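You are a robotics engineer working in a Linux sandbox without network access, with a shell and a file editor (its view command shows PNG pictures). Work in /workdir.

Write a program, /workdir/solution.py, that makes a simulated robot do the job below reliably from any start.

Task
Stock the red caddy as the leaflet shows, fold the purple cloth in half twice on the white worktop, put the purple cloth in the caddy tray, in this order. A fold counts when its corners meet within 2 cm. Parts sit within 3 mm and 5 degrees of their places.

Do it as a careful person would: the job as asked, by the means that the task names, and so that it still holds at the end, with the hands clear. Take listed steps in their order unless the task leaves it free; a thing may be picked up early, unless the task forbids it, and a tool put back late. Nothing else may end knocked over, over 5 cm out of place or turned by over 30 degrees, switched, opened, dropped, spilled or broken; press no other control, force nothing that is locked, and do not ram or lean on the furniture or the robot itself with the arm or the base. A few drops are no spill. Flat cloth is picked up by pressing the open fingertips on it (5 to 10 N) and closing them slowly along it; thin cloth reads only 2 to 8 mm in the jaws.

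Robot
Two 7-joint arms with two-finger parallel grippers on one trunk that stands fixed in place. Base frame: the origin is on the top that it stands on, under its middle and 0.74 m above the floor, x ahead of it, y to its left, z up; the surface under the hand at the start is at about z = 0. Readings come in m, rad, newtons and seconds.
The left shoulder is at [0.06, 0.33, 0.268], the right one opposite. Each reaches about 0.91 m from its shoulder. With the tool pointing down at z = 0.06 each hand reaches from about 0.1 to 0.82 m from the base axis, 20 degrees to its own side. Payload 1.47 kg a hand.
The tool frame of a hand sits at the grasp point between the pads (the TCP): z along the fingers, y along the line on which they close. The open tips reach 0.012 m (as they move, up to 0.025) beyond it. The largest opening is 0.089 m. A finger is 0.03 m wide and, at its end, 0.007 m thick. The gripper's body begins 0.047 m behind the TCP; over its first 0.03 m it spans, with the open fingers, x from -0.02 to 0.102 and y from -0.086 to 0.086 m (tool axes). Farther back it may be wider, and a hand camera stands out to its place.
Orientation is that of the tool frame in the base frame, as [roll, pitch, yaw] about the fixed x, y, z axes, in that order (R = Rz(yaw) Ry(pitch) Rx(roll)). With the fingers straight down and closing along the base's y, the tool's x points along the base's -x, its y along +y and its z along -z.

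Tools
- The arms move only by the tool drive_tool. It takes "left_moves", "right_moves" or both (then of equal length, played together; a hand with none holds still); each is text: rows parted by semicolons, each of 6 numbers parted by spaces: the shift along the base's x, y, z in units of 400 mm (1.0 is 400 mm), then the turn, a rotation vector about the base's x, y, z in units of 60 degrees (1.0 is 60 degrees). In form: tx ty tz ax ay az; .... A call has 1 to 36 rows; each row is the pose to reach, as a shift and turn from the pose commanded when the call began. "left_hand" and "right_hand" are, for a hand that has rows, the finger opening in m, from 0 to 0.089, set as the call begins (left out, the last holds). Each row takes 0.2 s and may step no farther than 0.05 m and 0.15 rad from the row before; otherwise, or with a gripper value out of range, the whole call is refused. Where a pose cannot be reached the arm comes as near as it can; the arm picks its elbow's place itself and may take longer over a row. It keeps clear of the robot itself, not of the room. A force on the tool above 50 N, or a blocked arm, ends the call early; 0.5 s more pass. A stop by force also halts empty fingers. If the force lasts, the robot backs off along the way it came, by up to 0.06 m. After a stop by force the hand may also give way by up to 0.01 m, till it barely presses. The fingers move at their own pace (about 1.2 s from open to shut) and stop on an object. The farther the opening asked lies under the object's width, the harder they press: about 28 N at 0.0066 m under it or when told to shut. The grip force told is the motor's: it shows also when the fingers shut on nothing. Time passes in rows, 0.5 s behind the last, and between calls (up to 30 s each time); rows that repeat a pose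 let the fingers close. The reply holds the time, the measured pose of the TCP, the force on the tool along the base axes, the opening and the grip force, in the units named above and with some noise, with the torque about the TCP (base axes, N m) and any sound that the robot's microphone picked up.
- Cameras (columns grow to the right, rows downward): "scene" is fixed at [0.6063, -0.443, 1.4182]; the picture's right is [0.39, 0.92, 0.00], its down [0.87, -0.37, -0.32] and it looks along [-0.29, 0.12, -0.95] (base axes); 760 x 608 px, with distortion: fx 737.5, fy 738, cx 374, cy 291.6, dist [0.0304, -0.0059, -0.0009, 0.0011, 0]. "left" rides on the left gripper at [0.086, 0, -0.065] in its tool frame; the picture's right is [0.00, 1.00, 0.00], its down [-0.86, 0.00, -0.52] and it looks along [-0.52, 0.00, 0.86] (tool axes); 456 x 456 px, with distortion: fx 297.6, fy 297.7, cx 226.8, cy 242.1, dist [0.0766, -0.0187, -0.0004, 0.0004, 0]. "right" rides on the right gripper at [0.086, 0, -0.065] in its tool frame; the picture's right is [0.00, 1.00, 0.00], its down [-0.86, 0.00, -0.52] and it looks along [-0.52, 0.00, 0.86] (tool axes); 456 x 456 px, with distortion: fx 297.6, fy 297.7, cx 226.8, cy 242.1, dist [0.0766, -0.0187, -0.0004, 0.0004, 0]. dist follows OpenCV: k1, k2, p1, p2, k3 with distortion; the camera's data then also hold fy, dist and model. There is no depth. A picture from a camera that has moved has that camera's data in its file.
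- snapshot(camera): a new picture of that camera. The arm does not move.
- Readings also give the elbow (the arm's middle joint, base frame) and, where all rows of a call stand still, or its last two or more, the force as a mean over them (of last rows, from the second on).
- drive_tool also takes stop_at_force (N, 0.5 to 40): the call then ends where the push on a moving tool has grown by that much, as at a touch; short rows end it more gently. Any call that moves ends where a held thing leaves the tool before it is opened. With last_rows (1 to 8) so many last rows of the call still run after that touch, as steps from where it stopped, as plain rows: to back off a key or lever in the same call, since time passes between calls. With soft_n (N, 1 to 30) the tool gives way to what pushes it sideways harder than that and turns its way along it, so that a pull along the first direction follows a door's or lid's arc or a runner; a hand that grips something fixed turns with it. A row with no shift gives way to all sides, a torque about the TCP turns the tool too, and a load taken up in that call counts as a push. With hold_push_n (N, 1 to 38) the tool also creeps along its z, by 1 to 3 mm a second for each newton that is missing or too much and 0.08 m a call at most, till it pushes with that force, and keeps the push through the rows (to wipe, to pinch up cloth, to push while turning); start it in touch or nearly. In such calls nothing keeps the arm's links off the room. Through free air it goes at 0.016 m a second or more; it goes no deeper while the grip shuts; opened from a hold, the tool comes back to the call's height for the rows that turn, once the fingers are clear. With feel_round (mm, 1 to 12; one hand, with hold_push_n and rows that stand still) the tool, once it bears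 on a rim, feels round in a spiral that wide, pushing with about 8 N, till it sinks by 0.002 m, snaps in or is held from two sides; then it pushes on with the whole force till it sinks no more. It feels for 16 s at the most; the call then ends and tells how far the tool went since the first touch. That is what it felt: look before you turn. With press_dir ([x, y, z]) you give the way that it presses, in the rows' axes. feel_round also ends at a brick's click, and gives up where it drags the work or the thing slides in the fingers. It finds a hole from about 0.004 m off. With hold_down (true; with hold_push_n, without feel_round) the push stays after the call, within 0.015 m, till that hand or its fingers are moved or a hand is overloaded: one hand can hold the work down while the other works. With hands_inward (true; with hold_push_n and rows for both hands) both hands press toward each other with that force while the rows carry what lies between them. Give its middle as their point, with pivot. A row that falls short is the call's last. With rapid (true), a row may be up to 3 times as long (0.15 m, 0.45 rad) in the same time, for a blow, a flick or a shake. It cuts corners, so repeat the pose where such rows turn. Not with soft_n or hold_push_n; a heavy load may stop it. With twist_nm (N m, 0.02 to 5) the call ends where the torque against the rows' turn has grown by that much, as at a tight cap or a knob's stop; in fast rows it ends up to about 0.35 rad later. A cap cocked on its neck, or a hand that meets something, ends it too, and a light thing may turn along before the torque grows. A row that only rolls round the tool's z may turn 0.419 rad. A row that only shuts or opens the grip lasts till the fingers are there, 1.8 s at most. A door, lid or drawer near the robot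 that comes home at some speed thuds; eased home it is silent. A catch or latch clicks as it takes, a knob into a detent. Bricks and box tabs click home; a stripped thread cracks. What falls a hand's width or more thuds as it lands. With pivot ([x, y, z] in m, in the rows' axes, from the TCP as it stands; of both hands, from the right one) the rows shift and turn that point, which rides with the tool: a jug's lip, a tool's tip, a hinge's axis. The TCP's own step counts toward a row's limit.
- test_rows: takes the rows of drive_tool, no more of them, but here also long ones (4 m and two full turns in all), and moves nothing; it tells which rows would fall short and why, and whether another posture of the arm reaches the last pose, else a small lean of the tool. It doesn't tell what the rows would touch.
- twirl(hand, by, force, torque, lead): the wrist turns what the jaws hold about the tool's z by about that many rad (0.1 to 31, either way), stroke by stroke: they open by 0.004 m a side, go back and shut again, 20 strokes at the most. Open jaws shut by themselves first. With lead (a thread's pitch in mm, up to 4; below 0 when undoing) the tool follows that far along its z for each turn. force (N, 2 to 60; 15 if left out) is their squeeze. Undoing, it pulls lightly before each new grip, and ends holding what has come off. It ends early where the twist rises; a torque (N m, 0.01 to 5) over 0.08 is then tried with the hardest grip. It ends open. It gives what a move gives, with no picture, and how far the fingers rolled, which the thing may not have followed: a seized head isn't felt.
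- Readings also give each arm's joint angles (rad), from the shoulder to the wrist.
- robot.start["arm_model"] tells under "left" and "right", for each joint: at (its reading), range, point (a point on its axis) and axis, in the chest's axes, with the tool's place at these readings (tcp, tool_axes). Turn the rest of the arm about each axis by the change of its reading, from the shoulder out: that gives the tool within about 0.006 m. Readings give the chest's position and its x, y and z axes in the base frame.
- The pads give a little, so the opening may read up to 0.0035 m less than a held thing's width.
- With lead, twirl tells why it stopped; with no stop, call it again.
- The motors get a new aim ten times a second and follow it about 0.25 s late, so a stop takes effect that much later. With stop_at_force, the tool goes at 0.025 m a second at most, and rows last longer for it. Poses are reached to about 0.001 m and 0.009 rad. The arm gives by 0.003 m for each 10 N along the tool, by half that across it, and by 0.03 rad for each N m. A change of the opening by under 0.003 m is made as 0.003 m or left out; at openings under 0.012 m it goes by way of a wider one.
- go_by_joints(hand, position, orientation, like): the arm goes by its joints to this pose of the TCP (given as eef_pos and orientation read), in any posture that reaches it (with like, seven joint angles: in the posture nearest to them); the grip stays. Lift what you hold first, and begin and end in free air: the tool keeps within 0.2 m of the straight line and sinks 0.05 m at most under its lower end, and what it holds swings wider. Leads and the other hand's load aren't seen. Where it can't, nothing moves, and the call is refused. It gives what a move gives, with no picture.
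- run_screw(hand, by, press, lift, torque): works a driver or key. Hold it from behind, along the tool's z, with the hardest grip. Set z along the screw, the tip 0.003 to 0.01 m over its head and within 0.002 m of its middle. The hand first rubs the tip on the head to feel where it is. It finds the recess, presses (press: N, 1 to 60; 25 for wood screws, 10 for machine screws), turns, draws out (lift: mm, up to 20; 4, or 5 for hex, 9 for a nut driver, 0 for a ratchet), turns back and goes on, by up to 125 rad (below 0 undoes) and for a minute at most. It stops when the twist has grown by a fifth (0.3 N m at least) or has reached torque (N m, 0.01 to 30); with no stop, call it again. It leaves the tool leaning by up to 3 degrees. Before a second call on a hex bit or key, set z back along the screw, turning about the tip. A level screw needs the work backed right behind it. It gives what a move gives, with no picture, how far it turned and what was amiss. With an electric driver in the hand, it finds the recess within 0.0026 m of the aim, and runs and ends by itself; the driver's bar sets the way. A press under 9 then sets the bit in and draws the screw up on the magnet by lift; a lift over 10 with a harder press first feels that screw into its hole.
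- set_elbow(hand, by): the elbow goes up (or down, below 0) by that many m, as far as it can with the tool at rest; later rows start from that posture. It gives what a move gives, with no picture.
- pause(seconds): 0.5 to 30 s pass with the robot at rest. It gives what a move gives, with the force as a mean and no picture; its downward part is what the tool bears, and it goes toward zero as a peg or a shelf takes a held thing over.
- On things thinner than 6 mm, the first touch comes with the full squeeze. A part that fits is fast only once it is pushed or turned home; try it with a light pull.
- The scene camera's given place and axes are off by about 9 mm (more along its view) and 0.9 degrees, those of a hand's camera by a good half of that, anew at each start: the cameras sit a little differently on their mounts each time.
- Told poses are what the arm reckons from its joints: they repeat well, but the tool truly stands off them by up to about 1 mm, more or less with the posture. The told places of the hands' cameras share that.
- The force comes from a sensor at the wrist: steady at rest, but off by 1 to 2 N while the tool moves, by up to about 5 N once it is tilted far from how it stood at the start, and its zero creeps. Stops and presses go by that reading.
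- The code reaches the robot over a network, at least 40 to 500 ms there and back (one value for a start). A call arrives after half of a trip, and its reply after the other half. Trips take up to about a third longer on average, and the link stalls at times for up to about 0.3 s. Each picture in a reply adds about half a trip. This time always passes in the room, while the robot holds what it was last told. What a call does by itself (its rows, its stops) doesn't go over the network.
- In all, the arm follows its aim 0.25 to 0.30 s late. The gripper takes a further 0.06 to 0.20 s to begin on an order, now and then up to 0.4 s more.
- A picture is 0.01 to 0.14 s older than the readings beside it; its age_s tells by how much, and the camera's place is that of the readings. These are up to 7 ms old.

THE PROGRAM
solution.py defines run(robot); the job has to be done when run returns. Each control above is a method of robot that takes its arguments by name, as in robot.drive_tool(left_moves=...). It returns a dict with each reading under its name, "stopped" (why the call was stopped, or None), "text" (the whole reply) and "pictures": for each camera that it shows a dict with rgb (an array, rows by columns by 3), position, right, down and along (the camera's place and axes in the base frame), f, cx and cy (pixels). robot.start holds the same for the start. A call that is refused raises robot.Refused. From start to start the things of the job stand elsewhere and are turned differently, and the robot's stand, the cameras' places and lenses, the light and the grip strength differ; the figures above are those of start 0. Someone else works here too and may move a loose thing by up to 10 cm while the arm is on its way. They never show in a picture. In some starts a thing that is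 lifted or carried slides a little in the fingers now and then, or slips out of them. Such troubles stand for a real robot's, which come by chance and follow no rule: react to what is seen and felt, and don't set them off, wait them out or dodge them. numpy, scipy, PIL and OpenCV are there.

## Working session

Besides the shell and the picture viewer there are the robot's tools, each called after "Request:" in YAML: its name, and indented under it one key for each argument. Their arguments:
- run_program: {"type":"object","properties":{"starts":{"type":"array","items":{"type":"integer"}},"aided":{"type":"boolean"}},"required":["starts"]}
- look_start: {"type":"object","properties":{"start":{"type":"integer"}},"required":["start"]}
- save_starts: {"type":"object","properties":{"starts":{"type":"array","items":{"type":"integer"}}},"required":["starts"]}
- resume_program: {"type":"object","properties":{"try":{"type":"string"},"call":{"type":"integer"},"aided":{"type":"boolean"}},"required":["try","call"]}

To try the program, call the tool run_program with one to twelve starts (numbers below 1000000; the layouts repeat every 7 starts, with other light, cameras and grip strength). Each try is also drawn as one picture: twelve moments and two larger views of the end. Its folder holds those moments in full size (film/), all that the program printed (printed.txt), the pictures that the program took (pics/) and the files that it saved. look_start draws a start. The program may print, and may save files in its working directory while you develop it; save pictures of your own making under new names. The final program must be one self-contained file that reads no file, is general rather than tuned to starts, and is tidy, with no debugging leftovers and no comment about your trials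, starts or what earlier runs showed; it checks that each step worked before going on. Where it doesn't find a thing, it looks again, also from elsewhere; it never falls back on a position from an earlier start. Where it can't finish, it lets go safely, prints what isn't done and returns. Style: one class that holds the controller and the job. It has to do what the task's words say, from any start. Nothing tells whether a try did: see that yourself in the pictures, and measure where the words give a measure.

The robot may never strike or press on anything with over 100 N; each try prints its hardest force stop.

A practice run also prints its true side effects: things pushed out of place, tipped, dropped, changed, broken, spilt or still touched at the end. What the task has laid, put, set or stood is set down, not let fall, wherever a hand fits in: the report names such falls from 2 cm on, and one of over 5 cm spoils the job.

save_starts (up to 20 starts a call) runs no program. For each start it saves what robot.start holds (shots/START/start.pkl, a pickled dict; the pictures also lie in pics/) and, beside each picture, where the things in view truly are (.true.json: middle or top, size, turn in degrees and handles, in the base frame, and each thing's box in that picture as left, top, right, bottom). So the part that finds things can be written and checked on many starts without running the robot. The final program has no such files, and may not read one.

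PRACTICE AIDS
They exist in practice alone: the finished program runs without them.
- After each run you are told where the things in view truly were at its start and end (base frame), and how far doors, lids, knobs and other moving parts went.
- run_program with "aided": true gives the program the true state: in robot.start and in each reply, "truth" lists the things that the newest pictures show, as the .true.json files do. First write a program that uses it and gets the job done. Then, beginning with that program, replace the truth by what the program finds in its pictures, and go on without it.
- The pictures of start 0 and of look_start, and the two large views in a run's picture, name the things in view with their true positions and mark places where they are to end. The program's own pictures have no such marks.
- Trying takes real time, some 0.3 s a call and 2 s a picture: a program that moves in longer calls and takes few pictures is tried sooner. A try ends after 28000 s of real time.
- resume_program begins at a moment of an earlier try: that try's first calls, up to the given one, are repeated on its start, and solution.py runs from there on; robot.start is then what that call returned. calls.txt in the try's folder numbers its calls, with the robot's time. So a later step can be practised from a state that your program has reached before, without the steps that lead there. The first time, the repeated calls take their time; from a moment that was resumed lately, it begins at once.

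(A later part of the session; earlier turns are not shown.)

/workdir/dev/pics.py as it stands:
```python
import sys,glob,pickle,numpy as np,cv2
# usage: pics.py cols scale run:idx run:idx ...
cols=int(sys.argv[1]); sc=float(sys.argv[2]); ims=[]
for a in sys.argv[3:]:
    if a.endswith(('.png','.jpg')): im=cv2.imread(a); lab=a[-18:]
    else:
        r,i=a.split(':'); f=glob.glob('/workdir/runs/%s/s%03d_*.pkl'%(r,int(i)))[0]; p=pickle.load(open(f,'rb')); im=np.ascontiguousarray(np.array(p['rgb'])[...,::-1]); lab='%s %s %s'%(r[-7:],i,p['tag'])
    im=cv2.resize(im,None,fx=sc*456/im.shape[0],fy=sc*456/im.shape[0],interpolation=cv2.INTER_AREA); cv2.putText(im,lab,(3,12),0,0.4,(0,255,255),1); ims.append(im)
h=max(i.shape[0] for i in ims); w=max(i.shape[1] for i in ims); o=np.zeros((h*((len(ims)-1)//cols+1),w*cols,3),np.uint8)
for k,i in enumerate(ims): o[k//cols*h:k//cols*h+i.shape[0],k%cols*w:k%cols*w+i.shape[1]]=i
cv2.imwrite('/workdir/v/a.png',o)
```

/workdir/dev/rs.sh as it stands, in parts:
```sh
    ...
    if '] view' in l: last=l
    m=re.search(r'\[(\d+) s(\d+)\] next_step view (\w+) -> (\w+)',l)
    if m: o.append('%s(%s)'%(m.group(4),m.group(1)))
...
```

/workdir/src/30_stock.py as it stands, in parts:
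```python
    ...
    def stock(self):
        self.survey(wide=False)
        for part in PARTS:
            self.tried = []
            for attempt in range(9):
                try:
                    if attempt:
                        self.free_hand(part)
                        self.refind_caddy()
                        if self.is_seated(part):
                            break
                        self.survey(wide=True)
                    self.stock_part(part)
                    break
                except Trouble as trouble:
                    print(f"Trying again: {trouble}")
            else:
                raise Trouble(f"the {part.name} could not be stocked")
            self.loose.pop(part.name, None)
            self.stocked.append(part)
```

View /workdir/v/a.png

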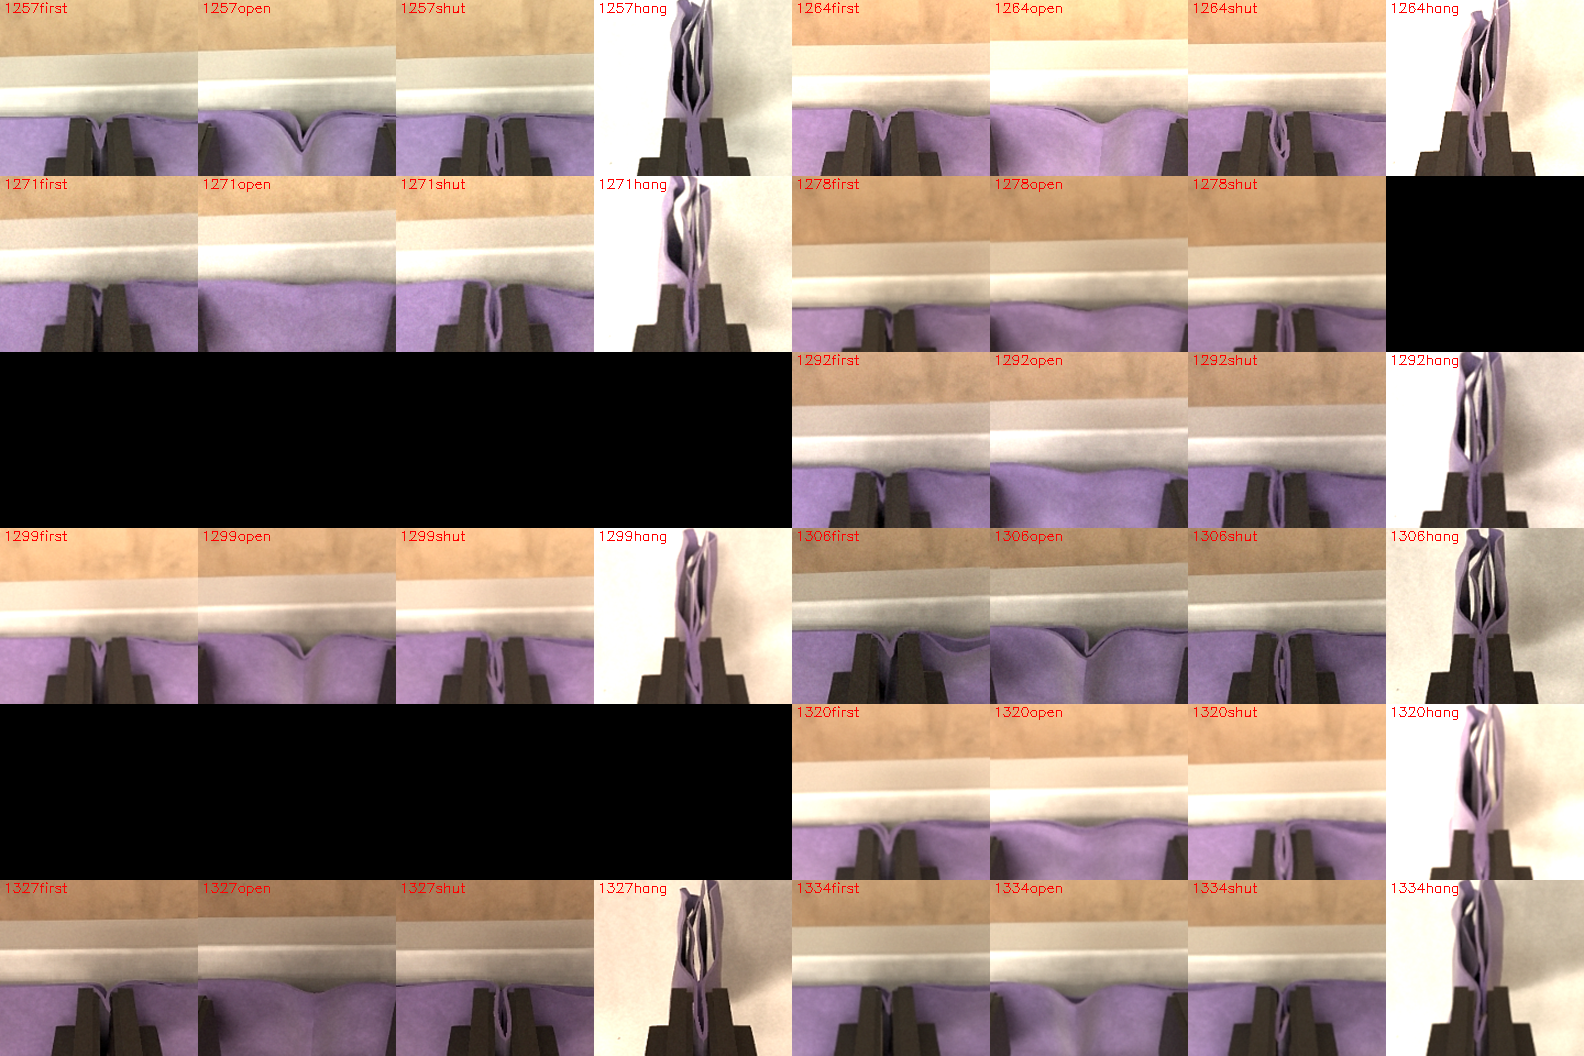

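```bash
cd /workdir; for d in runs/07[0-4]_* runs/089_* runs/09[0-6]_*; do if grep -q "slipped out of a hand" $d/log.txt 2>/dev/null; then echo "== $d"; grep -m1 -B4 "slipped out of a hand" $d/log.txt | cut -c1-190; fi; done; ls -d runs/07[0-4]_* runs/089_* runs/09[0-6]_* | wc -l; for d in runs/088_*; do echo "== $(basename $d) $(grep -m1 KIND $d/log.txt)"; grep -e "next_step view" -e "^Trying" $d/log.txt | sed 's/next_step view //;s/Trying again: /!/;s/ s[0-9]*\]/]/' | cut -c1-40 | tr '\n' ';' | cut -c1-520; echo; done
```

```text
== runs/070_start74
     pinch right [ 325 -375    1] yaw -61 w 2.4
[599 s83] stretch  -> 0.2830
  [609.9] lay_out drive_tool left [ 0.4658 -0.0824  0.0342] w 0.0 F [-0.2, 0.1, 0.1] q [ 1.03  0.63 -0.27  1.78  0.24  0.76  2.2 ]  stopped in row 10 (left hand): the held thing left the too
  [609.9] lay_out drive_tool right [ 0.4671 -0.3661  0.0365] w 0.0028 F [-0.1, 0.6, -0.2] q [-0.2   0.17  0.11  2.47 -0.03  0.5   1.51]  stopped in row 10 (left hand): the held thing left th
[610] lay_out TROUBLE the cloth slipped out of a hand
== runs/074_start86
     pinch right [ 327 -327    2] yaw -9 w 2.5
[816 s77] stretch  -> 0.2430
Trying again: the cloth does not hang by one side
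  [824.0] put_down go_by_joints left [0.4117 0.0025 0.4145] w 0.0396 F [1.1, 2.0, 1.4] q [ 1.12  0.06 -0.41  1.44  0.05  1.65  1.97]  stopped (right hand): the held thing left the tool; the 
[826] lay_alone TROUBLE the cloth slipped out of a hand
== runs/089_start134
     tip right [ 0.333 -0.393] @-60 [32 28] corner 3 at 1 mm
     pinch right [ 323 -375    1] yaw -63 w 1.9
  [291.3] stretch drive_tool left [ 0.3011 -0.1015  0.3536] w 0.0 F [0.0, 0.2, 0.2] q [ 1.28  0.06 -0.22  1.61  0.01  1.47  2.57]  stopped in row 12 (left hand): the held thing left the tool
  [291.3] stretch drive_tool right [ 0.2997 -0.3558  0.3549] w 0.0019 F [-0.1, 0.3, -0.1] q [-0.2  -0.8   0.05  2.33  0.04  1.62  1.39]  stopped in row 12 (left hand): the held thing left th
[291] stretch TROUBLE the cloth slipped out of a hand
== runs/089_start143
     pinch right [ 343 -377    1] yaw -88 w 2.9
     pinch left [334 -96   1] yaw 92 w 2.9
  [505.0] next_step drive_tool left [ 0.344  -0.0658  0.0673] w 0.0029 F [5.2, -1.4, -0.3] q [ 0.96  0.26 -0.    2.24 -0.08  0.57  2.62]  stopped in row 18 (left hand): the force on the tool
  [505.0] next_step drive_tool right [ 0.3077 -0.3447  0.0443] w 0.0029 F [0.0, 0.5, 1.0] q [-0.15 -0.36  0.12  3.02  0.1   0.47  1.44]  stopped in row 18 (left hand): the force on the tool 
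[505] next_step TROUBLE the cloth slipped out of a hand
107
== 088_start122 KIND ('lay_out', 2, 'left')
!stopped in row 5 (right hand): the held;!the right hand could not get to its pla;!INJECTED;[585] heap -> rough;[674] rough -> drawn;!the cloth's side could not be pinched;[769] heap -> heap;[804] heap -> heap;[843] heap -> heap;[918] heap -> drawn;!the cloth's side could not be pinched;[1010] heap -> heap;

== 088_start123 KIND ('stretch', 3, 'right')
!INJECTED;[355] heap -> heap;[407] heap -> heap;[448] heap -> heap;[538] heap -> rough;[614] rough -> rough;[750] rough -> rough;!the right hand gets at no tip of the cl;[908] heap -> heap;[945] heap -> heap;

== 088_start124 KIND ('fold_first', 2, 'left')
[394] found -> laid;!INJECTED;!the right hand gets at no tip of the cl;[683] heap -> heap;[728] heap -> heap;[780] heap -> heap;[934] heap -> rough;[1024] rough -> rough;

== 088_start125 KIND ('fold_first', 1, 'right')
[349] found -> laid;!INJECTED;[510] heap -> heap;[558] heap -> heap;[701] heap -> drawn;[792] drawn -> rough;!the cloth's side could not be pinched;[895] heap -> heap;

== 088_start126 KIND ('fold_second', 1, 'left')
!stopped in row 15 (right hand): the arm;[386] found -> laid;[475] laid -> strip;!INJECTED;[597] heap -> heap;[635] heap -> heap;[773] heap -> rough;!the cloth's side could not be pinched;[879] heap -> heap;!the cloth could not be pinched;[950] heap -> heap;

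== 088_start127 KIND ('fold_second', 2, 'right')
[343] found -> laid;[429] laid -> strip;!INJECTED;[544] heap -> heap;[594] heap -> heap;[640] heap -> heap;[683] heap -> heap;[814] heap -> rough;!the cloth slipped out of a hand;!the cloth slipped out of a hand;!the cloth slipped out of a hand;!the cloth slipped out of a hand;[923] heap -> heap;!the cloth slipped out of a hand;

== 088_start128 KIND ('stow', 1, 'right')
[334] found -> laid;[423] laid -> strip;[485] strip -> square;[529] square -> heap;[672] heap -> rough;[751] rough -> rough;!the cloth slipped out of a hand;!the cloth slipped out of a hand;!the cloth slipped out of a hand;!the cloth slipped out of a hand;[871] heap -> heap;[1019] heap -> drawn;

== 088_start129 KIND ('stow', 1, 'right')
[316] found -> laid;[401] laid -> strip;[462] strip -> square;[500] square -> heap;[538] heap -> heap;[613] heap -> rough;[758] rough -> rough;[799] rough -> heap;[931] heap -> rough;!the cloth's side could not be pinched;

== 088_start130 KIND ('stretch', 2, 'left')
!INJECTED;[546] heap -> rough;!the cloth's side could not be pinched;[660] heap -> heap;[824] heap -> rough;[1006] rough -> drawn;[1168] drawn -> drawn;

== 088_start131 KIND None
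!stopped in row 15 (right hand): the hel;!the right hand could not get to its pla;[454] found -> laid;[540] laid -> strip;[603] strip -> square;[642] square -> heap;[763] heap -> rough;[842] rough -> rough;!the cloth's side could not be pinched;[943] heap -> heap;[980] heap -> heap;!the cloth could not be pinched;!the cloth could not be pinched;!the cloth could not be pinched;[1185] heap -> rough;[1226] rough -> heap;

== 088_start132 KIND None
!the right hand could not get to its pla;[348] found -> laid;[437] laid -> strip;[500] strip -> square;[541] square -> heap;[582] heap -> heap;!the left hand can't get down to the clo;[762] heap -> rough;[840] rough -> rough;[975] rough -> rough;[1068] rough -> drawn;

== 088_start133 KIND None
[314] found -> laid;[400] laid -> strip;[458] strip -> square;[496] square -> heap;[624] heap -> rough;[729] rough -> drawn;!the cloth slipped out of a hand;[946] heap -> drawn;!the hands could not carry the cloth all;!the hands could not carry the cloth all;!the hands could not carry the cloth all;!the hands could not carry the cloth all;[1074] heap -> heap;!the cloth's side could not be pinched;
```

```bash
cd /workdir; grep -A4 "lay_out" runs/090_start156/log.txt | cut -c1-170; grep -h -A2 "found -> laid" runs/09[0-6]_*/log.txt | grep "view \[" | sed 's/.*sides/sides/;s/gaps.*//' | sort | uniq -c | sort -k8 -n | awk '{print}' | tr '\n' ';' | cut -c1-2500; n=$(grep -A2 "found -> laid" runs/090_start156/log.txt | grep -o "s[0-9]*\] view" | head -1 | tr -dc 0-9); m=$(grep -A2 "found -> laid" runs/090_start155/log.txt | grep -o "s[0-9]*\] view" | head -1 | tr -dc 0-9); python3 dev/pics.py 4 0.85 090_start156:{$((n-2)),$((n-1)),$n} 090_start155:$m
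```

```text
[383 s34] lay_out  -> True
[383 s34] next_step view found -> laid
[392 s35] view [[190,-396,1],[228,-104,1],[410,-77,-72],[424,-379,-87]] sides [315 214 306 223] stray 17 gaps [198 251 394]
LOST
real 413
      1 sides [312 242 310 209] stray 3 ;      1 sides [310 222 309 225] stray 5 ;      1 sides [310 223 310 225] stray 5 ;      1 sides [310 224 311 224] stray 5 ;      1 sides [310 234 312 225] stray 5 ;      1 sides [310 237 310 218] stray 5 ;      1 sides [311 222 309 224] stray 5 ;      1 sides [311 241 308 213] stray 5 ;      1 sides [311 241 310 199] stray 5 ;      1 sides [311 242 308 211] stray 5 ;      1 sides [312 235 308 228] stray 5 ;      1 sides [312 236 309 229] stray 5 ;      1 sides [312 237 307 229] stray 5 ;      1 sides [312 237 308 229] stray 5 ;      1 sides [312 237 309 229] stray 5 ;      1 sides [312 238 308 229] stray 5 ;      1 sides [312 239 310 227] stray 5 ;      1 sides [313 238 306 231] stray 5 ;      1 sides [313 238 308 228] stray 5 ;      1 sides [314 239 308 229] stray 5 ;      1 sides [310 224 310 224] stray 6 ;      1 sides [310 225 311 223] stray 6 ;      1 sides [310 240 309 224] stray 6 ;      1 sides [311 221 309 227] stray 6 ;      1 sides [311 224 310 224] stray 6 ;      1 sides [311 224 311 225] stray 6 ;      1 sides [311 237 308 228] stray 6 ;      1 sides [311 237 308 230] stray 6 ;      1 sides [311 240 309 227] stray 6 ;      1 sides [312 226 309 214] stray 6 ;      1 sides [312 237 308 229] stray 6 ;      1 sides [312 238 306 230] stray 6 ;      1 sides [312 238 308 228] stray 6 ;      1 sides [312 238 308 230] stray 6 ;      1 sides [312 239 308 227] stray 6 ;      1 sides [312 239 310 226] stray 6 ;      1 sides [312 241 308 226] stray 6 ;      1 sides [312 244 307 228] stray 6 ;      1 sides [313 237 306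 230] stray 6 ;      1 sides [313 237 307 230] stray 6 ;      1 sides [313 237 307 232] stray 6 ;      1 sides [313 238 306 229] stray 6 ;      1 sides [313 238 307 229] stray 6 ;      1 sides [313 238 307 230] stray 6 ;      1 sides [313 239 306 229] stray 6 ;      1 sides [313 239 307 228] stray 6 ;      1 sides [313 239 308 229] stray 6 ;      1 sides [313 239 309 229] stray 6 ;      1 sides [313 239 309 230] stray 6 ;      1 sides [313 240 307 227] stray 6 ;      1 sides [313 241 308 227] stray 6 ;      1 sides [313 243 306 227] stray 6 ;      1 sides [313 244 307 227] stray 6 ;      1 sides [313 245 306 213] stray 6 ;      1 sides [314 239 305 229] stray 6 ;      1 sides [314 239 309 228] stray 6 ;      1 sides [312 222 308 223] stray 7 ;      1 sides [313 238 307 228] stray 7 ;      1 sides [315 214 306 223] stray 17 ;
```

View /workdir/v/a.png

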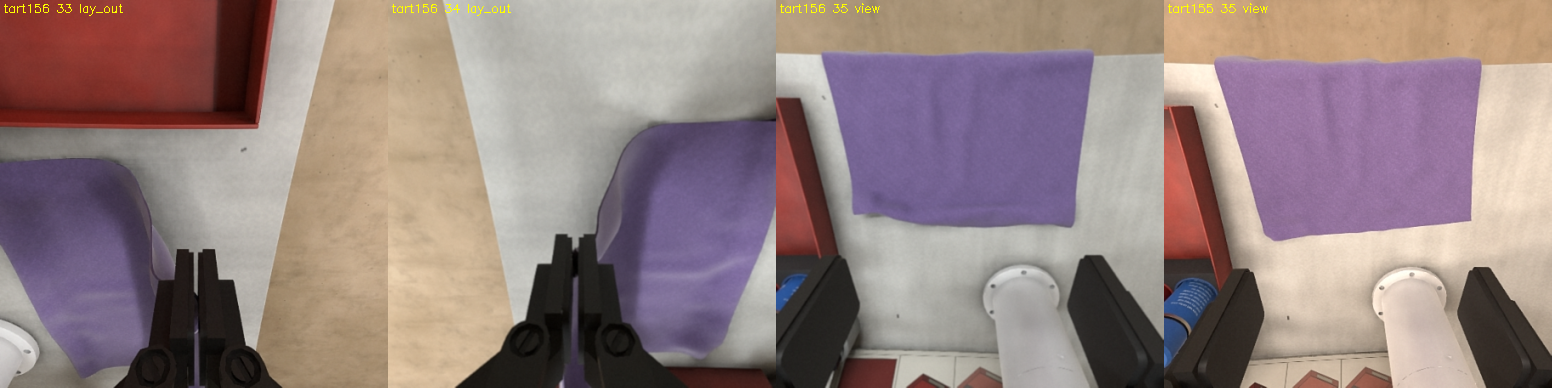

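```bash
cd /workdir; cat src/30_stock.py
```

```text
    # ------------------------------------------------------------ the caddy

    def search_caddy(self, hand):
        """Looks from one place after another till the caddy shows; returns that view."""
        for eye, side in (((0.42, 0.08, 0.36), -15), ((0.40, -0.12, 0.40), -30), ((0.42, 0.22, 0.40), 15),
                          ((0.45, 0.0, 0.50), 0)):
            view = self.look_from(hand, eye, at_height(eye - 0.2 * heading(side), 0.0), side)
            if view is None:
                continue
            self.white[hand] = self.white[hand] * white_of(view)
            view = self.look(hand)
            place = rough_caddy(view)
            if place is not None:
                self.caddy = place
                return view
        raise Trouble("the caddy was not found")

    def calibrate(self, hand):
        """Finds the caddy, and from its rims seen from several sides how the hand's camera truly sits."""
        for height in (0.24, 0.28, 0.21):
            self.mount[hand] = np.zeros(6)
            views = [self.search_caddy(hand)]
            row = on_caddy(self.caddy, 0.0, 0.0, RIM_Z)
            for across_row, along_row, lower in ((0.18, 0.14, 0.0), (0.11, 0.0, 0.03), (0.12, -0.16, 0.0)):
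                eye = on_caddy(self.caddy, across_row, along_row, height - lower)
                views.append(self.look_from(hand, eye, row, bearing(eye - row)))
            fit = fit_caddy([view for view in views if view is not None], self.caddy, PARTS)
            self.shift(hand, UP * (0.28 - self.aim[hand][0][2]))
            if fit is not None and fit[2] < 0.4:
                self.mount[hand], self.caddy = fit[:2]
                return
        raise Trouble("the caddy's sockets could not be measured")

    def refind_caddy(self, part=None):
        """Finds the caddy anew from over its tray, whatever stands in it or is held."""
        eye = on_caddy(self.caddy, 0.2, 0.0, 0.33)
        self.glide(*aimed(eye, on_caddy(self.caddy, 0.06, 0.0, 0.0), self.caddy[2]), part, within=0.05)
        view = self.look("right")
        place, score = match_rims(view, self.caddy, PARTS, 0.004)
        if score < 0.3:
            place = rough_caddy(view)
            if place is None:
                raise Trouble("the caddy is not where it was")
            place = match_rims(view, place, PARTS, 0.02)[0]
        refitted = refit_caddy(view, place, PARTS, self.hidden_in(view, part))
        self.caddy = place if refitted is None else refitted

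    def hidden_in(self, view, part):
        """The pixels that the stocked parts and the held one hide."""
        position, axes = self.pose("right")
        hidden = np.zeros_like(view.free)
        for other in self.stocked:
            hidden |= covered_by(view, above_rim(other), at_height(self.seat(other), RIM_Z), UP)
        if part is not None:
            hidden |= covered_by(view, part, position + axes @ self.held[0], axes @ self.held[1])
        return hidden

    def seat(self, part):
        return on_caddy(self.caddy, 0.0, part.seat, FLOOR_Z)

    def in_caddy(self, places, out):
        """Whether places lie over the caddy, no farther than `out` from its row toward the tray."""
        across_row, along_row, _ = np.transpose((places - at_height(self.caddy, 0.0)) @ tool(self.caddy[2]))
        return (across_row > -TRAY[0]) & (across_row < out) & (np.abs(along_row) < TRAY[3])

    def obstacles(self, but=None):
        """Posts for the parts, wherever they are, and for the caddy's walls and its row."""
        posts = [BRACKET]
        for part in PARTS:
            if part in self.stocked:
                posts += posts_of(part, self.seat(part))
            elif part is not but and part.name in self.loose:
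                posts += posts_of(part, *self.loose[part.name])
        along, out = np.arange(TRAY[2], TRAY[3] + 0.004, 0.007), np.arange(-TRAY[0], TRAY[1], 0.007)
        walls = [(x, y) for x in (-TRAY[0], 0.0, TRAY[0] - 0.002, TRAY[1] + 0.002) for y in along]
        walls += [(x, y) for x in out for y in (TRAY[2] - 0.002, TRAY[3] + 0.002)]
        return posts + [(*on_caddy(self.caddy, x, y, 0.0)[:2], 0.003, RIM_Z) for x, y in walls]

    # ------------------------------------------------------------ finding the parts

    def survey(self, wide):
        """Looks over the worktop from several sides and notes where the loose parts are."""
        places = [(-20, 0.40), (-45, 0.40), (-70, 0.40), (-95, 0.40)]
        if wide:
            places = [(68, 0.66), (52, 0.55), (35, 0.45), (8, 0.40)] + places
        self.shift("right", UP * max(0.25 - self.aim["right"][0][2], 0.0), jaws=JAWS_OPEN)
        views = [self.look("right") for way, radius in places
                 if self.swing("right", self.around("right", way, radius, 0.3), tool(way))]
        grid = plan_grid(WORKTOP[0], WORKTOP[1] if wide else (WORKTOP[1][0], -0.1), 0.004, 0.0).reshape(-1, 3)
        for x, y, radius, _ in TALL:
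            grid = grid[np.hypot(grid[:, 0] - x, grid[:, 1] - y) > radius + 0.01]
        on_row = grid[self.in_caddy(grid, TRAY[0])] + UP * RIM_Z
        coarse = plan_grid(*WORKTOP, 0.015, 0.015).reshape(-1, 3)
        purple, shown = (sum(pick(view.free & mask, project(view, coarse)) for view, mask in zip(views, masks))
                         for masks in ([view.masks["purple"] for view in views], [True] * len(views)))
        self.heap = [(x, y, 0.012, HEAP_Z) for x, y, _ in coarse[purple > 0.5 * shown]]
        self.loose = {}
        for part in sorted(PARTS, key=lambda p: p.paint[0][0] == "white"):
            if part in self.stocked:
                pose = (self.seat(part), UP)
            else:
                *pose, score = best_pose(views, part, *standing_poses(np.vstack([grid, on_row])))
                if wide and score < 0.5:
                    *lying, lying_score = best_pose(views, part, *lying_poses(part, grid[::2], (0.002, 0.022), 15))
                    pose, score = (lying, lying_score) if lying_score > score else (pose, score)
                if score < 0.25:
                    continue
                self.loose[part.name] = tuple(pose)
            for view in views:
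                view.free &= ~(covered_by(view, part, *pose) & ~view.masks["white"])

    def refresh(self, view, wanted):
        """Checks the standing parts against a new view; returns whether the wanted one was seen."""
        seen = False
        for part in PARTS:
            foot, axis = self.loose.get(part.name, (None, None))
            if foot is None or axis[2] < 0.98 or not paint_share(view, part, foot[None], axis[None])[1][0]:
                continue
            for spread in (0.012, 0.125):
                places = plan_grid(foot[:2] - spread, foot[:2] + spread, 0.002, foot[2]).reshape(-1, 3)
                found, _, score = best_pose([view], part, *standing_poses(places))
                if score > 0.45:
                    found = fit_part([view], part, lambda v: (found + np.r_[v, 0.0], UP), np.full(2, 0.01))[0]
                    self.loose[part.name] = (found, UP)
                    seen |= part is wanted
                    break
        return seen

    def measure_lying(self, part):
        """Looks at a fallen part from close by and from several sides; returns its foot and axis."""
        foot, axis = self.loose[part.name]
        middle = foot + axis * height_of(part) / 2
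        out = middle - self.base("right")
        ahead = np.interp(np.hypot(*out[:2]), (0.12, 0.3), (0.22, 0.12))
        views = []
        for side in bearing(out) + np.array([-45, -10, 30, -75, -105, 60, -130]):
            if len(views) < 3:
                views += filter(None, [self.look_from("right", middle + ahead * heading(side) + UP * 0.27, middle, side)])
        if len(views) < 2:
            raise Trouble(f"the hand can't get a look at the fallen {part.name}")
        places = plan_grid(middle[:2] - 0.045, middle[:2] + 0.045, 0.004, 0.0).reshape(-1, 3)
        foot, axis, _ = best_pose(views, part, *lying_poses(part, places, np.arange(0.002, 0.045, 0.007), 10))
        floor = FLOOR_Z * self.in_caddy(middle, TRAY[1])
        *pose, score = max((fit_lying(views, part, end, way, floor)
                            for end, way in ((foot, axis), (foot + axis * height_of(part), -axis))), key=lambda f: f[2])
        if score < 0.45:
            raise Trouble(f"the fallen {part.name} is not where it was")
        self.loose[part.name] = tuple(pose)
        return pose

    def measure_held(self, part, view):
        """Corrects the held part's foot and axis in the tool frame by a view; returns whether it still sits well.

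        One view hardly tells a sideways slide from a tilt, so the smaller change is preferred.
        """
        def search(slides, tilts, asides):
            slide, tilt, aside = (g.reshape(-1, 1) for g in np.meshgrid(slides, np.radians(tilts), asides))
            tilted = np.cos(tilt) * axis + np.sin(tilt) * sideways
            feet = foot + pads * axis - (pads + slide) * tilted + aside * sideways
            return best_pose([view], part, position + feet @ axes.T, tilted @ axes.T)

        if self.opening("right") < part.grip * 0.55:
            raise Trouble(f"the {part.name} slipped out of the hand")
        position, axes = self.pose("right")
        foot, axis = self.held
        pads, sideways = float((UP * 0.008 - foot) @ axis), np.cross((0, 1, 0), axis)
        fits = [search(np.arange(-0.004, 0.02, 0.0007), np.arange(-5, 5.1, 0.5), (-0.0008, 0.0, 0.0008))]
        fits += [search(np.arange(-0.004, 0.028, 0.0015), np.arange(-most, most + 1, 1.5), np.arange(-14, 15) * 0.0015)
                 for most in (4.5, 33)]
        kind = np.argmax([fit[2] + bonus for fit, bonus in zip(fits, (0.16, 0.0, -0.2))])
        foot, axis, share = fit_part([view], part, bent(*fits[kind][:2], pads),
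                                     np.array([0.0005, 0.0005, 0.001, 0.01, 0.01]), reaches=(3, 2))
        if share > 0.4 or kind:
            self.held = (foot - position) @ axes, axis @ axes
        return kind == 0 and fits[0][2] > 0.5 and self.opening("right") > part.grip * 0.75

    # ------------------------------------------------------------ handling the parts

    def route(self, goal):
        """A line for the right hand that keeps off its column, the worktop's edges and the parts that stand about."""
        start = self.aim["right"][0]
        if np.hypot(*(goal - start)[:2]) < 0.1:
            return np.array([start, goal])
        grid = plan_grid(*WORKTOP, 0.01, 0.0)
        cost = 1 + 30000 * nearness(np.linalg.norm(grid - self.base("right"), axis=2), 0.205)
        cost += 80 * nearness(np.minimum(grid[..., :2] - WORKTOP[0], WORKTOP[1] - grid[..., :2]).min(2), 0.2)
        for x, y, _, _ in TALL:
            cost += 300 * nearness(np.linalg.norm(grid - (x, y, 0), axis=2), 0.15)
        for foot in [foot for foot, _ in self.loose.values()] + [self.seat(part) for part in self.stocked]:
            cost += 60 * nearness(np.linalg.norm((grid - foot)[..., :2], axis=2), 0.12)
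        for across_row, along_row, weight in ((0.0, TRAY[2], 30), (-0.07, 0.0, 100)):
            place = on_caddy(self.caddy, across_row, along_row, 0.0)
            cost += weight * nearness(np.linalg.norm(grid - place, axis=2), 0.14)
        return cheapest_way(grid, cost, start, goal)

    def glide(self, position, axes, part=None, jaws=None, within=0.004):
        """Takes the right hand to a pose: up, across no higher than needed, and down; slowly if it holds a part."""
        points = hand_points(jaws or self.opening("right"))[::3]
        if part is not None:
            points = np.vstack([points, part_points(part, *self.held)])
        step = 0.035 if part is None else 0.016
        poses = [self.aim["right"]] + self.along("right", self.route(position), axes, step)
        posts = np.array(self.obstacles() + self.heap)
        heights = []
        for at, turned in poses:
            spread = points @ turned.T
            over = cdist(posts[:, :2], (at + spread)[:, :2]) < posts[:, 2:3] + 0.022
            heights.append(np.max(over * posts[:, 3:] - spread[:, 2]) + (0.035 if part is None else 0.02))
        heights = np.maximum(ndimage.maximum_filter1d(heights, 3), [at[2] for at, _ in poses])
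        heights = np.max(heights - 0.02 * np.abs(np.subtract.outer(*[np.arange(len(poses))] * 2)), axis=1)
        path = [(at_height(at, z), turned) for (at, turned), z in zip(poses, heights)]
        if self.move("right", *path, (position, axes), step=step + 0.011, jaws=jaws, rest=1):
            raise Trouble(self.state["stopped"])
        if not self.arrived("right", position, within):
            raise Trouble("the right hand could not get to its place")

    def best_grasp(self, options, opening, part, aside=0.0):
        """Of (cost, position, axes) options, the cheapest with room for the fingers that the arm gets to and from."""
        points = np.vstack([hand_points(opening), hand_points(min(opening, part.grip))])
        posts = [post for post in self.obstacles(but=part) + TALL if np.hypot(*(options[0][1][:2] - post[:2])) < 0.22]
        ranked = []
        for cost, position, axes in options:
            roll = wrap(bearing(position - self.base("right")) - yaw_of(axes))
            room = clearance(points @ axes.T + position, posts)
            cost += sum(nearness(np.linalg.norm(position - p) + 0.05 * np.linalg.norm(axes - a), 0.05) for p, a in self.tried)
            if room > 0.0015 and abs(roll) < 168:
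                ranked.append((cost + abs(roll) / 900 - min(room, 0.012) / 0.02, position, axes))
        line = self.route(at_height(options[0][1] + aside, max(options[0][1][2] + 0.06, 0.2)))
        for _, position, axes in sorted(ranked, key=lambda option: option[0])[:16]:
            visit = [(at, axes) for at in (position + UP * 0.055, position, position + UP * 0.04, line[-1])]
            if self.reaches("right", *self.along("right", line, axes, 0.035)[::-4][::-1], *visit):
                self.tried.append((position, axes))
                return position, axes
        return None

    def take(self, part, position, axes):
        """Lowers the open hand round a part and closes on it."""
        if self.move("right", (position, axes), step=0.01, stop_at_force=4, rest=1):
            raise Trouble(f"the hand met something on its way down to the {part.name}")
        self.set_jaws("right", 0.0)
        if not part.grip * 0.75 < self.opening("right") < part.grip + 0.002:
            raise Trouble(f"the {part.name} was not between the fingers")
        foot, axis = self.loose.pop(part.name)
        self.held = (foot - position) @ axes * (1, 0, 1), unit(axis @ axes * (1, 0, 1))

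    def pick_standing(self, part):
        """Takes a standing part by its top."""
        opening = min(part.grip + 0.024, JAWS_OPEN)
        for _ in range(4):
            foot = self.loose[part.name][0]
            pads = foot + UP * (height_of(part) - part.depth - 0.008)
            out = foot - self.base("right")
            least = np.interp(np.hypot(*out[:2]), (0.11, 0.14, 0.2, 0.21), (20, 14, 7, 0))
            options = []
            for lean in (least, least + 8, least + 16):
                for roll in range(-150, 151, 15) if lean == 0 else range(-30, 31, 15):
                    axes = tool(bearing(out) + roll, lean)
                    options.append((lean / 30 + abs(roll) / 600, pads - 0.008 * axes[:, 2], axes))
            grasp = self.best_grasp(options, opening, part)
            if grasp is None:
                raise Trouble(f"there is no room to take the {part.name}")
            position, axes = grasp
            above = at_height(position, foot[2] + height_of(part) + 0.045)
            self.glide(above + unit(out) * least / 700, axes, jaws=opening)
            if not self.refresh(self.look("right"), part):
                raise Trouble(f"the {part.name} is not where it was")
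            moved = self.loose[part.name][0] - foot
            if np.linalg.norm(moved) < 0.008:
                self.move("right", (above + moved - UP * 0.01, axes))
                return self.take(part, position + moved, axes)
        raise Trouble(f"the {part.name} does not stay put")

    def carried_to(self, foot, axes, axis=UP):
        """The tool pose, turned as little as may be from `axes`, that has the held part at `foot` along `axis`."""
        way = np.cross(axes @ self.held[1], axis)
        axes = turn(unit(way) * np.arctan2(np.linalg.norm(way), axes @ self.held[1] @ axis)) @ axes
        return foot - axes @ self.held[0], axes

    def let_go(self, part, gap, away):
        self.held = None
        self.set_jaws("right", min(part.grip + gap, JAWS_OPEN))
        self.shift("right", away, step=0.025)

    def set_in_tray(self, part):
        """Sets the held part down in the middle of the tray by touch: upright if the grasp allows, else on its side."""
        foot = on_caddy(self.caddy, 0.135, -0.02, FLOOR_Z)
        way = bearing(foot - self.base("right"))
        axes, axis = tool(way - 15, 30 * self.held[0][0] / height_of(part)), UP
        if self.held[1][2] > -0.5:
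            camera_at_top = self.held[1][0] > 0
            axes, axis = tool(way - 145 * camera_at_top), heading(way + (-145 if camera_at_top else 180))
            foot = on_caddy(self.caddy, 0.16, 0.02, FLOOR_Z + part.grip / 2) - axis * height_of(part) / 2
        position, axes = self.carried_to(foot, axes, axis)
        self.glide(position + UP * 0.04, axes, part)
        self.measure_held(part, self.look("right"))
        position, axes = self.carried_to(foot, axes, axis)
        self.move("right", (position + UP * 0.03, axes), (position - UP * 0.012, axes), step=0.004, stop_at_force=2)
        self.let_go(part, 0.03, -0.05 * axes[:, 2] + UP * 0.03)
        self.loose[part.name] = (foot, axis)

    def pick_lying(self, part, ways):
        """Takes a fallen part in an early one of these ways (height up it, yaw from its axis, lean, roll) that fits."""
        foot, axis = self.loose[part.name]
        for opening in (part.grip + 0.018, part.grip + 0.008):
            options = []
            for height, yaw, lean, roll in ways:
                axes = turn(axis * np.radians(roll)) @ tool(bearing(axis) + yaw, lean)
                lowest = (hand_points(part.grip) @ axes.T)[:, 2].min()
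                depth = min(part.grip / 2 - 0.003, 0.014 + abs(lean) / 4000 + abs(roll) / 2000) + 0.012 * abs(axis[2])
                options.append((len(options) / 60,
                                foot + axis * height - axes[:, 2] * (depth + lowest) / axes[2, 2], axes))
            grasp = self.best_grasp(options, opening, part)
            if grasp is not None:
                self.glide(grasp[0] + UP * (part.grip + 0.015), grasp[1], jaws=opening)
                self.take(part, *grasp)
                return True
        return False

    def roll_free(self, part):
        """Rolls a fallen part away from what it lies against, with the shut fingers on its back."""
        foot, axis = self.loose[part.name]
        posts, side = self.obstacles(but=part) + TALL, heading(bearing(axis) + 90)
        side = max(side, -side, key=lambda s: clearance(part_points(part, foot + 0.03 * s, axis), posts))
        top = foot + axis * height_of(part) * 0.45 + UP * (part.grip / 2 + tip_reach(0.0))
        options = [(abs(ahead), top + ahead * side, tool(bearing(side) + yaw))
                   for yaw in (0, 180) for ahead in (-0.005, 0.0, 0.005, 0.008)]
        grasp = self.best_grasp(options, 0.0, part)
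        if grasp is None:
            raise Trouble(f"there is no room to get at the fallen {part.name}")
        self.glide(grasp[0] + UP * 0.02, grasp[1], jaws=0.0)
        self.shift("right", -UP * 0.028, step=0.002, stop_at_force=2)
        stroke = 2 * (0.013 - (grasp[0] - top) @ side)
        self.shift("right", np.zeros(3), hold_push_n=4, rest=3)
        self.shift("right", side * stroke, step=0.002, hold_push_n=4, rest=4)
        self.shift("right", UP * 0.02, step=0.004)
        self.loose[part.name] = (foot + side * stroke / 2, axis)

    def stand_up(self, part):
        """Stands a fallen part up in the tray; where it lies awkwardly, it is first laid there the right way round."""
        length = height_of(part)
        for _ in range(5):
            foot, axis = self.measure_lying(part)
            hard = max(foot[2], foot[2] + axis[2] * length) < FLOOR_Z + part.grip / 2 + 0.003
            if hard and self.pick_lying(part, [(length * 0.76, 180, lean, 0) for lean in (-45, -38)]):
                return self.set_in_tray(part)
            if self.pick_lying(part, [(length * share, yaw, lean, roll)
                                      for lean, roll in ((0, 0), (0, 12), (0, -12), (20, 0), (-20, 0), (0, 24), (0, -24))
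                                      for share in (0.5, 0.65, 0.35, 0.78) for yaw in (180, 0)]):
                self.set_in_tray(part)
            else:
                self.roll_free(part)
            self.shift("right", UP * max(0.22 - self.aim["right"][0][2], 0.0), jaws=JAWS_OPEN)
        raise Trouble(f"the fallen {part.name} could not be stood up")

    def socket_pose(self, part):
        """The tool pose that seats the held part, or holds it a few millimetres short where the hand needs that."""
        options = []
        for yaw in range(-180, 180, 6):
            position, axes = self.carried_to(self.seat(part), tool(yaw))
            options += [(short / 0.015, position + UP * short, axes) for short in (0.0, 0.005, 0.01)]
        return self.best_grasp(options, part.grip + 0.008, part, 0.065 * heading(self.caddy[2]))

    def upright_in_socket(self, part, axes):
        """The tool pose near `axes` that has the held part in its socket; it leans off the other arm if it must."""
        for lean in (0, 2, 4):
            axis = unit(UP + np.radians(lean) * unit(self.seat(part) - self.base("left")))
            position, axes = self.carried_to(self.seat(part) + 0.02 * (UP - axis), axes, axis)
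            if self.reaches("right", (position + UP * 0.06, axes), (position, axes)):
                break
        return position, axes

    def lower_into_socket(self, part, position, axes, short, feel):
        """Takes the held part over its socket and down to this pose; returns whether it went in, else backs out."""
        def left_to_go():
            return (self.pose("right")[0] - position)[2]

        over = position + UP * (RIM_Z - FLOOR_Z + 0.012)
        if not self.move("right", (over + UP * 0.008, axes), (over, axes), step=0.005, stop_at_force=4, rest=1) \
                and self.arrived("right", over):
            self.move("right", (position + UP * (short or -0.003), axes), step=0.005, stop_at_force=3, rest=1)
            if self.opening("right") < part.grip * 0.55:
                raise Trouble(f"the {part.name} slipped out of the hand")
            if feel and left_to_go() > 0.02:
                self.move("right", self.aim["right"], hold_push_n=8, feel_round=3, press_dir=[0, 0, -1], rest=2)
                self.move("right", (at_height(self.aim["right"][0], position[2] + short), axes),
                          step=0.005, stop_at_force=3)
            if left_to_go() < 0.016:
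                return True
        self.shift("right", UP * (over[2] + 0.025 - self.aim["right"][0][2]), step=0.008)
        self.shift("right", 0.065 * heading(self.caddy[2]), step=0.016, rest=1)
        return False

    def insert(self, part, position, axes):
        """Measures part and socket from beside the socket, then lowers the part into it."""
        short = round((position + axes @ self.held[0])[2] - FLOOR_Z, 4)
        refound = False
        for attempt in range(4):
            beside = self.carried_to(on_caddy(self.caddy, 0.065, part.seat, RIM_Z + 0.025), axes)
            if not self.arrived("right", beside[0], 0.03):
                self.glide(*beside, part)
            view = self.look("right")
            if not self.measure_held(part, view):
                raise Trouble(f"the {part.name} slid in the fingers")
            position, axes = self.pose("right")
            place = refit_caddy(view, self.caddy, PARTS, self.hidden_in(view, part))
            if place is not None:
                self.caddy = place
            elif not refound:
                refound = True
                self.refind_caddy(part)
                continue
            drift = self.aim["right"][0] - position, turn_between(axes, self.aim["right"][1])
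            position, axes = self.upright_in_socket(part, axes)
            position, axes = position + drift[0], turn(drift[1]) @ axes
            if self.lower_into_socket(part, position, axes, short, attempt > 0):
                return self.leave_row(part)
        raise Trouble(f"the {part.name} does not go into its socket")

    def leave_row(self, part):
        """Lets go of a seated part and takes the hand up and out toward the tray, on a roomy way that the arm can go."""
        def room(way):
            spreads = (points + way[0] + share * way[1] - UP * 0.008 for share in np.linspace(0.1, 1.0, 10))
            return min(0.012, *(clearance(spread, posts) for spread in spreads))

        self.let_go(part, 0.012, UP * 0.035)
        self.loose[part.name] = (self.seat(part) + UP * 0.005, UP)
        position, axes = self.aim["right"]
        points, posts = position + hand_points(self.opening("right"))[::3] @ axes.T, self.obstacles()
        ways = sorted(((UP * rise, 0.09 * heading(self.caddy[2] + aside))
                       for rise in np.arange(0.005, 0.07, 0.01) for aside in (0, -20)), key=room, reverse=True)
        paths = [[(position + up, axes), (position + up, axes), (position + up + out, axes)] for up, out in ways]
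        self.move("right", *next((path for path in paths if self.reaches("right", *path)), paths[0]), step=0.025)

    def is_seated(self, part):
        """Whether the part shows in its socket, seen from over the tray."""
        places = np.vstack([self.seat(part) + plan_grid((-0.003, -0.003), (0.0035, 0.0035), 0.001, rise).reshape(-1, 3)
                            for rise in RIM_Z - FLOOR_Z + np.arange(0.0, 0.045, 0.002)])
        for along_row in min(part.seat, 0.03) + np.array([0.0, -0.05]):
            eye = on_caddy(self.caddy, 0.19, along_row, 0.28)
            self.glide(*aimed(eye, self.seat(part) + UP * 0.02, bearing(eye - self.seat(part))), jaws=JAWS_OPEN, within=0.05)
            foot, _, score = best_pose([self.look("right")], above_rim(part), *standing_poses(places))
            if score > 0.4 and foot[2] < RIM_Z + 0.009:
                return True
        return False

    def stock_part(self, part):
        if part.name not in self.loose:
            raise Trouble(f"the {part.name} was not found")
        if self.loose[part.name][1][2] < 0.98:
            self.stand_up(part)
        self.pick_standing(part)
        target = self.socket_pose(part)
        if target is None:
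            self.set_in_tray(part)
            self.pick_standing(part)
            target = self.socket_pose(part)
        if target is None:
            raise Trouble(f"the hand has no room at the {part.name}'s socket")
        self.insert(part, *target)
        if not self.is_seated(part):
            raise Trouble(f"the {part.name} does not show in its socket")

    def free_hand(self, part):
        """After a mishap: sets down what the right hand still holds, and opens it."""
        self.shift("right", np.zeros(3), rest=4)
        if self.held is not None and self.opening("right") > part.grip * 0.55:
            try:
                self.set_in_tray(part)
            except Trouble:
                self.shift("right", -UP * 0.2 * (self.opening("right") > part.grip * 0.55), step=0.005, stop_at_force=2)
        self.let_go(part, 0.03, UP * 0.06)
        self.shift("right", UP * max(0.22 - self.aim["right"][0][2], 0.0))
        self.swing("right", self.around("right", 35, 0.4, 0.27), tool(35))

    def stock(self):
        self.survey(wide=False)
        for part in PARTS:
            self.tried = []
            for attempt in range(9):
                try:
                    if attempt:
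                        self.free_hand(part)
                        self.refind_caddy()
                        if self.is_seated(part):
                            break
                        self.survey(wide=True)
                    self.stock_part(part)
                    break
                except Trouble as trouble:
                    print(f"Trying again: {trouble}")
            else:
                raise Trouble(f"the {part.name} could not be stocked")
            self.loose.pop(part.name, None)
            self.stocked.append(part)
```

```bash
cd /workdir; for d in runs/08[7-9]_* runs/09[0-6]_*; do grep -H "blocked\|passed its limit" $d/log.txt | grep "^[^ ]*  \[" | cut -c6-330; done | head -12; grep -B6 -m1 "blocked" runs/090_start148/log.txt | cut -c1-260;  grep -B6 -m1 "blocked" runs/088_start126/log.txt | cut -c1-260; grep -h "sides \[1[4-7]. 1[4-7]. 1[4-7]. 1[4-7]" runs/09[56]_*/log.txt | sed 's/.*sides/sides/'; for r in 070_start68 070_start72 073_start83 073_start84; do grep "sides \[1[4-7]. 1[4-7]" runs/$r/log.txt | cut -c1-170; done
```

```text
087_start118/log.txt:  [67.1]  drive_tool right [ 0.1022 -0.0033  0.1444] w 0.0635 F [0.0, 0.2, -0.1] q [ 0.05 -1.23  1.19  2.56  1.07  1.47  0.28]  stopped in row 2 (right hand): the arm was blocked (upper arm on something outside); the commanded pose is now the measured one
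088_start126/log.txt:  [182.3]  drive_tool right [ 0.1644 -0.5438  0.1148] w 0.0332 F [-0.2, 0.0, -0.7] q [-2.99  1.7   2.    2.85 -1.2   1.83  0.96]  stopped in row 15 (right hand): the arm was blocked (upper arm on something outside); the commanded pose is now the measured one
088_start127/log.txt:  [866.6] stretch drive_tool left [ 0.3508 -0.123   0.2164] w 0.0035 F [4.6, -4.5, -0.2] q [ 0.87  0.26  0.15  1.74 -0.04  1.16  1.68]  stopped in row 8 (left hand): the force on the tool passed its limit at 67 N (the readings are from after the stop) (hand on the other arm); the commanded pose is now t
088_start127/log.txt:  [866.6] stretch drive_tool right [ 0.2298 -0.1219  0.1762] w 0.0048 F [-3.4, 5.4, 0.6] q [ 0.76 -0.68  0.22  2.77 -0.    1.04  0.48]  stopped in row 8 (left hand): the force on the tool passed its limit at 67 N (the readings are from after the stop) (hand on the other arm); the commanded pose is now t
088_start127/log.txt:  [870.7] put_down drive_tool left [ 0.3592 -0.1325  0.224 ] w 0.0035 F [4.8, -3.4, -1.0] q [ 0.88  0.29  0.14  1.68 -0.04  1.2   1.78]  stopped in row 3 (left hand): the force on the tool passed its limit at 60 N (the readings are from after the stop) (hand on the other arm); the commanded pose is now 
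088_start127/log.txt:  [870.7] put_down drive_tool right [ 0.2301 -0.1278  0.1855] w 0.0048 F [-3.9, 4.2, 0.9] q [ 0.74 -0.72  0.2   2.77  0.03  1.08  0.49]  stopped in row 3 (left hand): the force on the tool passed its limit at 60 N (the readings are from after the stop) (hand on the other arm); the commanded pose is now 
088_start127/log.txt:  [874.8] put_down drive_tool left [ 0.3652 -0.1415  0.2327] w 0.0035 F [5.3, -4.1, -1.6] q [ 0.89  0.34  0.13  1.59 -0.04  1.25  1.89]  stopped in row 3 (left hand): the force on the tool passed its limit at 67 N (the readings are from after the stop) (hand on the other arm); the commanded pose is now 
088_start127/log.txt:  [874.8] put_down drive_tool right [ 0.2318 -0.1339  0.194 ] w 0.0048 F [-4.1, 3.7, 1.3] q [ 0.71 -0.75  0.22  2.76  0.03  1.12  0.55]  stopped in row 3 (left hand): the force on the tool passed its limit at 67 N (the readings are from after the stop) (hand on the other arm); the commanded pose is now 
088_start127/log.txt:  [878.8] put_down drive_tool left [ 0.3695 -0.1492  0.2413] w 0.0035 F [3.7, -3.8, -0.6] q [ 0.9   0.37  0.12  1.52 -0.04  1.29  1.97]  stopped in row 3 (left hand): the force on the tool passed its limit at 69 N (the readings are from after the stop) (hand on the other arm); the commanded pose is now 
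088_start127/log.txt:  [878.8] put_down drive_tool right [ 0.2332 -0.1387  0.2015] w 0.0048 F [-2.9, 4.4, 1.4] q [ 0.68 -0.77  0.23  2.75  0.04  1.15  0.58]  stopped in row 3 (left hand): the force on the tool passed its limit at 69 N (the readings are from after the stop) (hand on the other arm); the commanded pose is now 
088_start128/log.txt:  [806.9] stretch drive_tool left [ 0.3487 -0.1176  0.2294] w 0.0024 F [1.2, -0.9, 0.9] q [ 0.86  0.23  0.16  1.75 -0.03  1.19  1.76]  stopped in row 11 (left hand): the force on the tool passed its limit at 67 N (the readings are from after the stop) (hand on the other arm); the commanded pose is now t
088_start128/log.txt:  [806.9] stretch drive_tool right [ 0.2237 -0.1562  0.186 ] w 0.0012 F [0.3, -0.3, 0.0] q [ 0.62 -0.84  0.29  2.82  0.09  1.15  0.11]  stopped in row 11 (left hand): the force on the tool passed its limit at 67 N (the readings are from after the stop) (hand on the other arm); the commanded pose is now 
  [150.2]  drive_tool right [0.1749 0.0581 0.1758] w 0.0319 F [0.7, 0.1, 0.4] q [-0.16 -0.7   1.28  2.32  0.74  1.17 -0.77]  stopped in row 19 (right hand): the held thing left the tool; the commanded pose is now the measured one
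Trying again: stopped in row 19 (right hand): the held thing left the tool; the commanded pose is now the measured one
  [202.5]  drive_tool right [0.1877 0.0566 0.1716] w 0.0264 F [0.2, -0.2, -0.2] q [-0.29 -0.87  1.31  2.29  0.88  1.29 -1.1 ]  stopped in row 6 (right hand): the held thing left the tool; the commanded pose is now the measured one
Trying again: stopped in row 6 (right hand): the held thing left the tool; the commanded pose is now the measured one
[258 s54] measure_held dye can view -> True
[266 s54] lower_into_socket dye can -> True
  [287.2]  drive_tool right [-0.0035 -0.53    0.1814] w 0.076 F [0.2, -0.1, -0.4] q [-0.66 -1.3  -0.86  2.72 -0.76  1.74  0.43]  stopped in row 27 (right hand): the arm was blocked (forearm on something outside); the commanded pose is now the measured one
[66 s15] measure_held cleaner can view -> True
[73 s15] lower_into_socket cleaner can -> True
[106 s18] measure_held dye can view -> True
[114 s18] lower_into_socket dye can -> True
[148 s22] measure_held developer can view -> True
[157 s22] lower_into_socket developer can -> True
  [182.3]  drive_tool right [ 0.1644 -0.5438  0.1148] w 0.0332 F [-0.2, 0.0, -0.7] q [-2.99  1.7   2.    2.85 -1.2   1.83  0.96]  stopped in row 15 (right hand): the arm was blocked (upper arm on something outside); the commanded pose is now the measured one
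sides [161 155 162 158] stray 5 gaps [ 3  8 10]
sides [160 155 162 172] stray 9 gaps [ 4 12 23]
sides [160 154 162 161] stray 5 gaps [ 4  9 18]
sides [161 158 161 159] stray 3 gaps [ 2  9 15]
sides [160 155 170 164] stray 6 gaps [ 9 12 32]
sides [159 153 166 161] stray 5 gaps [ 7  9 18]
sides [164 154 160 172] stray 12 gaps [ 5  6 20]
sides [160 155 161 170] stray 7 gaps [ 2  8 18]
sides [161 156 161 161] stray 4 gaps [ 4  8 11]
sides [162 157 162 172] stray 10 gaps [ 3  9 24]
sides [160 155 171 163] stray 7 gaps [ 9 10 23]
[503 s53] view [[387,-322,7],[381,-319,1],[386,-309,1],[388,-319,9]] sides [161 158 163 161] stray 3 gaps [ 4  9 14]
[529 s54] view [[336,34,12],[331,36,5],[336,43,5],[336,35,14]] sides [161 159 163 158] stray 5 gaps [ 2  9 12]
[454 s40] view [[389,-321,7],[383,-316,1],[388,-309,1],[389,-316,9]] sides [160 156 163 159] stray 4 gaps [ 5  9 13]
[480 s41] view [[331,26,12],[327,29,5],[331,35,5],[329,30,13]] sides [161 158 163 158] stray 3 gaps [ 5  7 11]
[511 s52] view [[386,-322,5],[381,-316,1],[386,-307,1],[382,-319,7]] sides [155 161 164 155] stray 4 gaps [ 5  7 16]
[537 s53] view [[339,34,11],[333,36,5],[338,42,5],[337,36,13]] sides [161 159 161 160] stray 2 gaps [ 3  8 10]
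[496 s40] view [[388,-320,7],[380,-317,1],[385,-309,1],[388,-315,8]] sides [160 156 164 159] stray 4 gaps [ 5  9 13]
[524 s41] view [[333,24,12],[327,25,5],[333,32,5],[333,27,14]] sides [161 159 161 159] stray 4 gaps [ 4  9 11]
```

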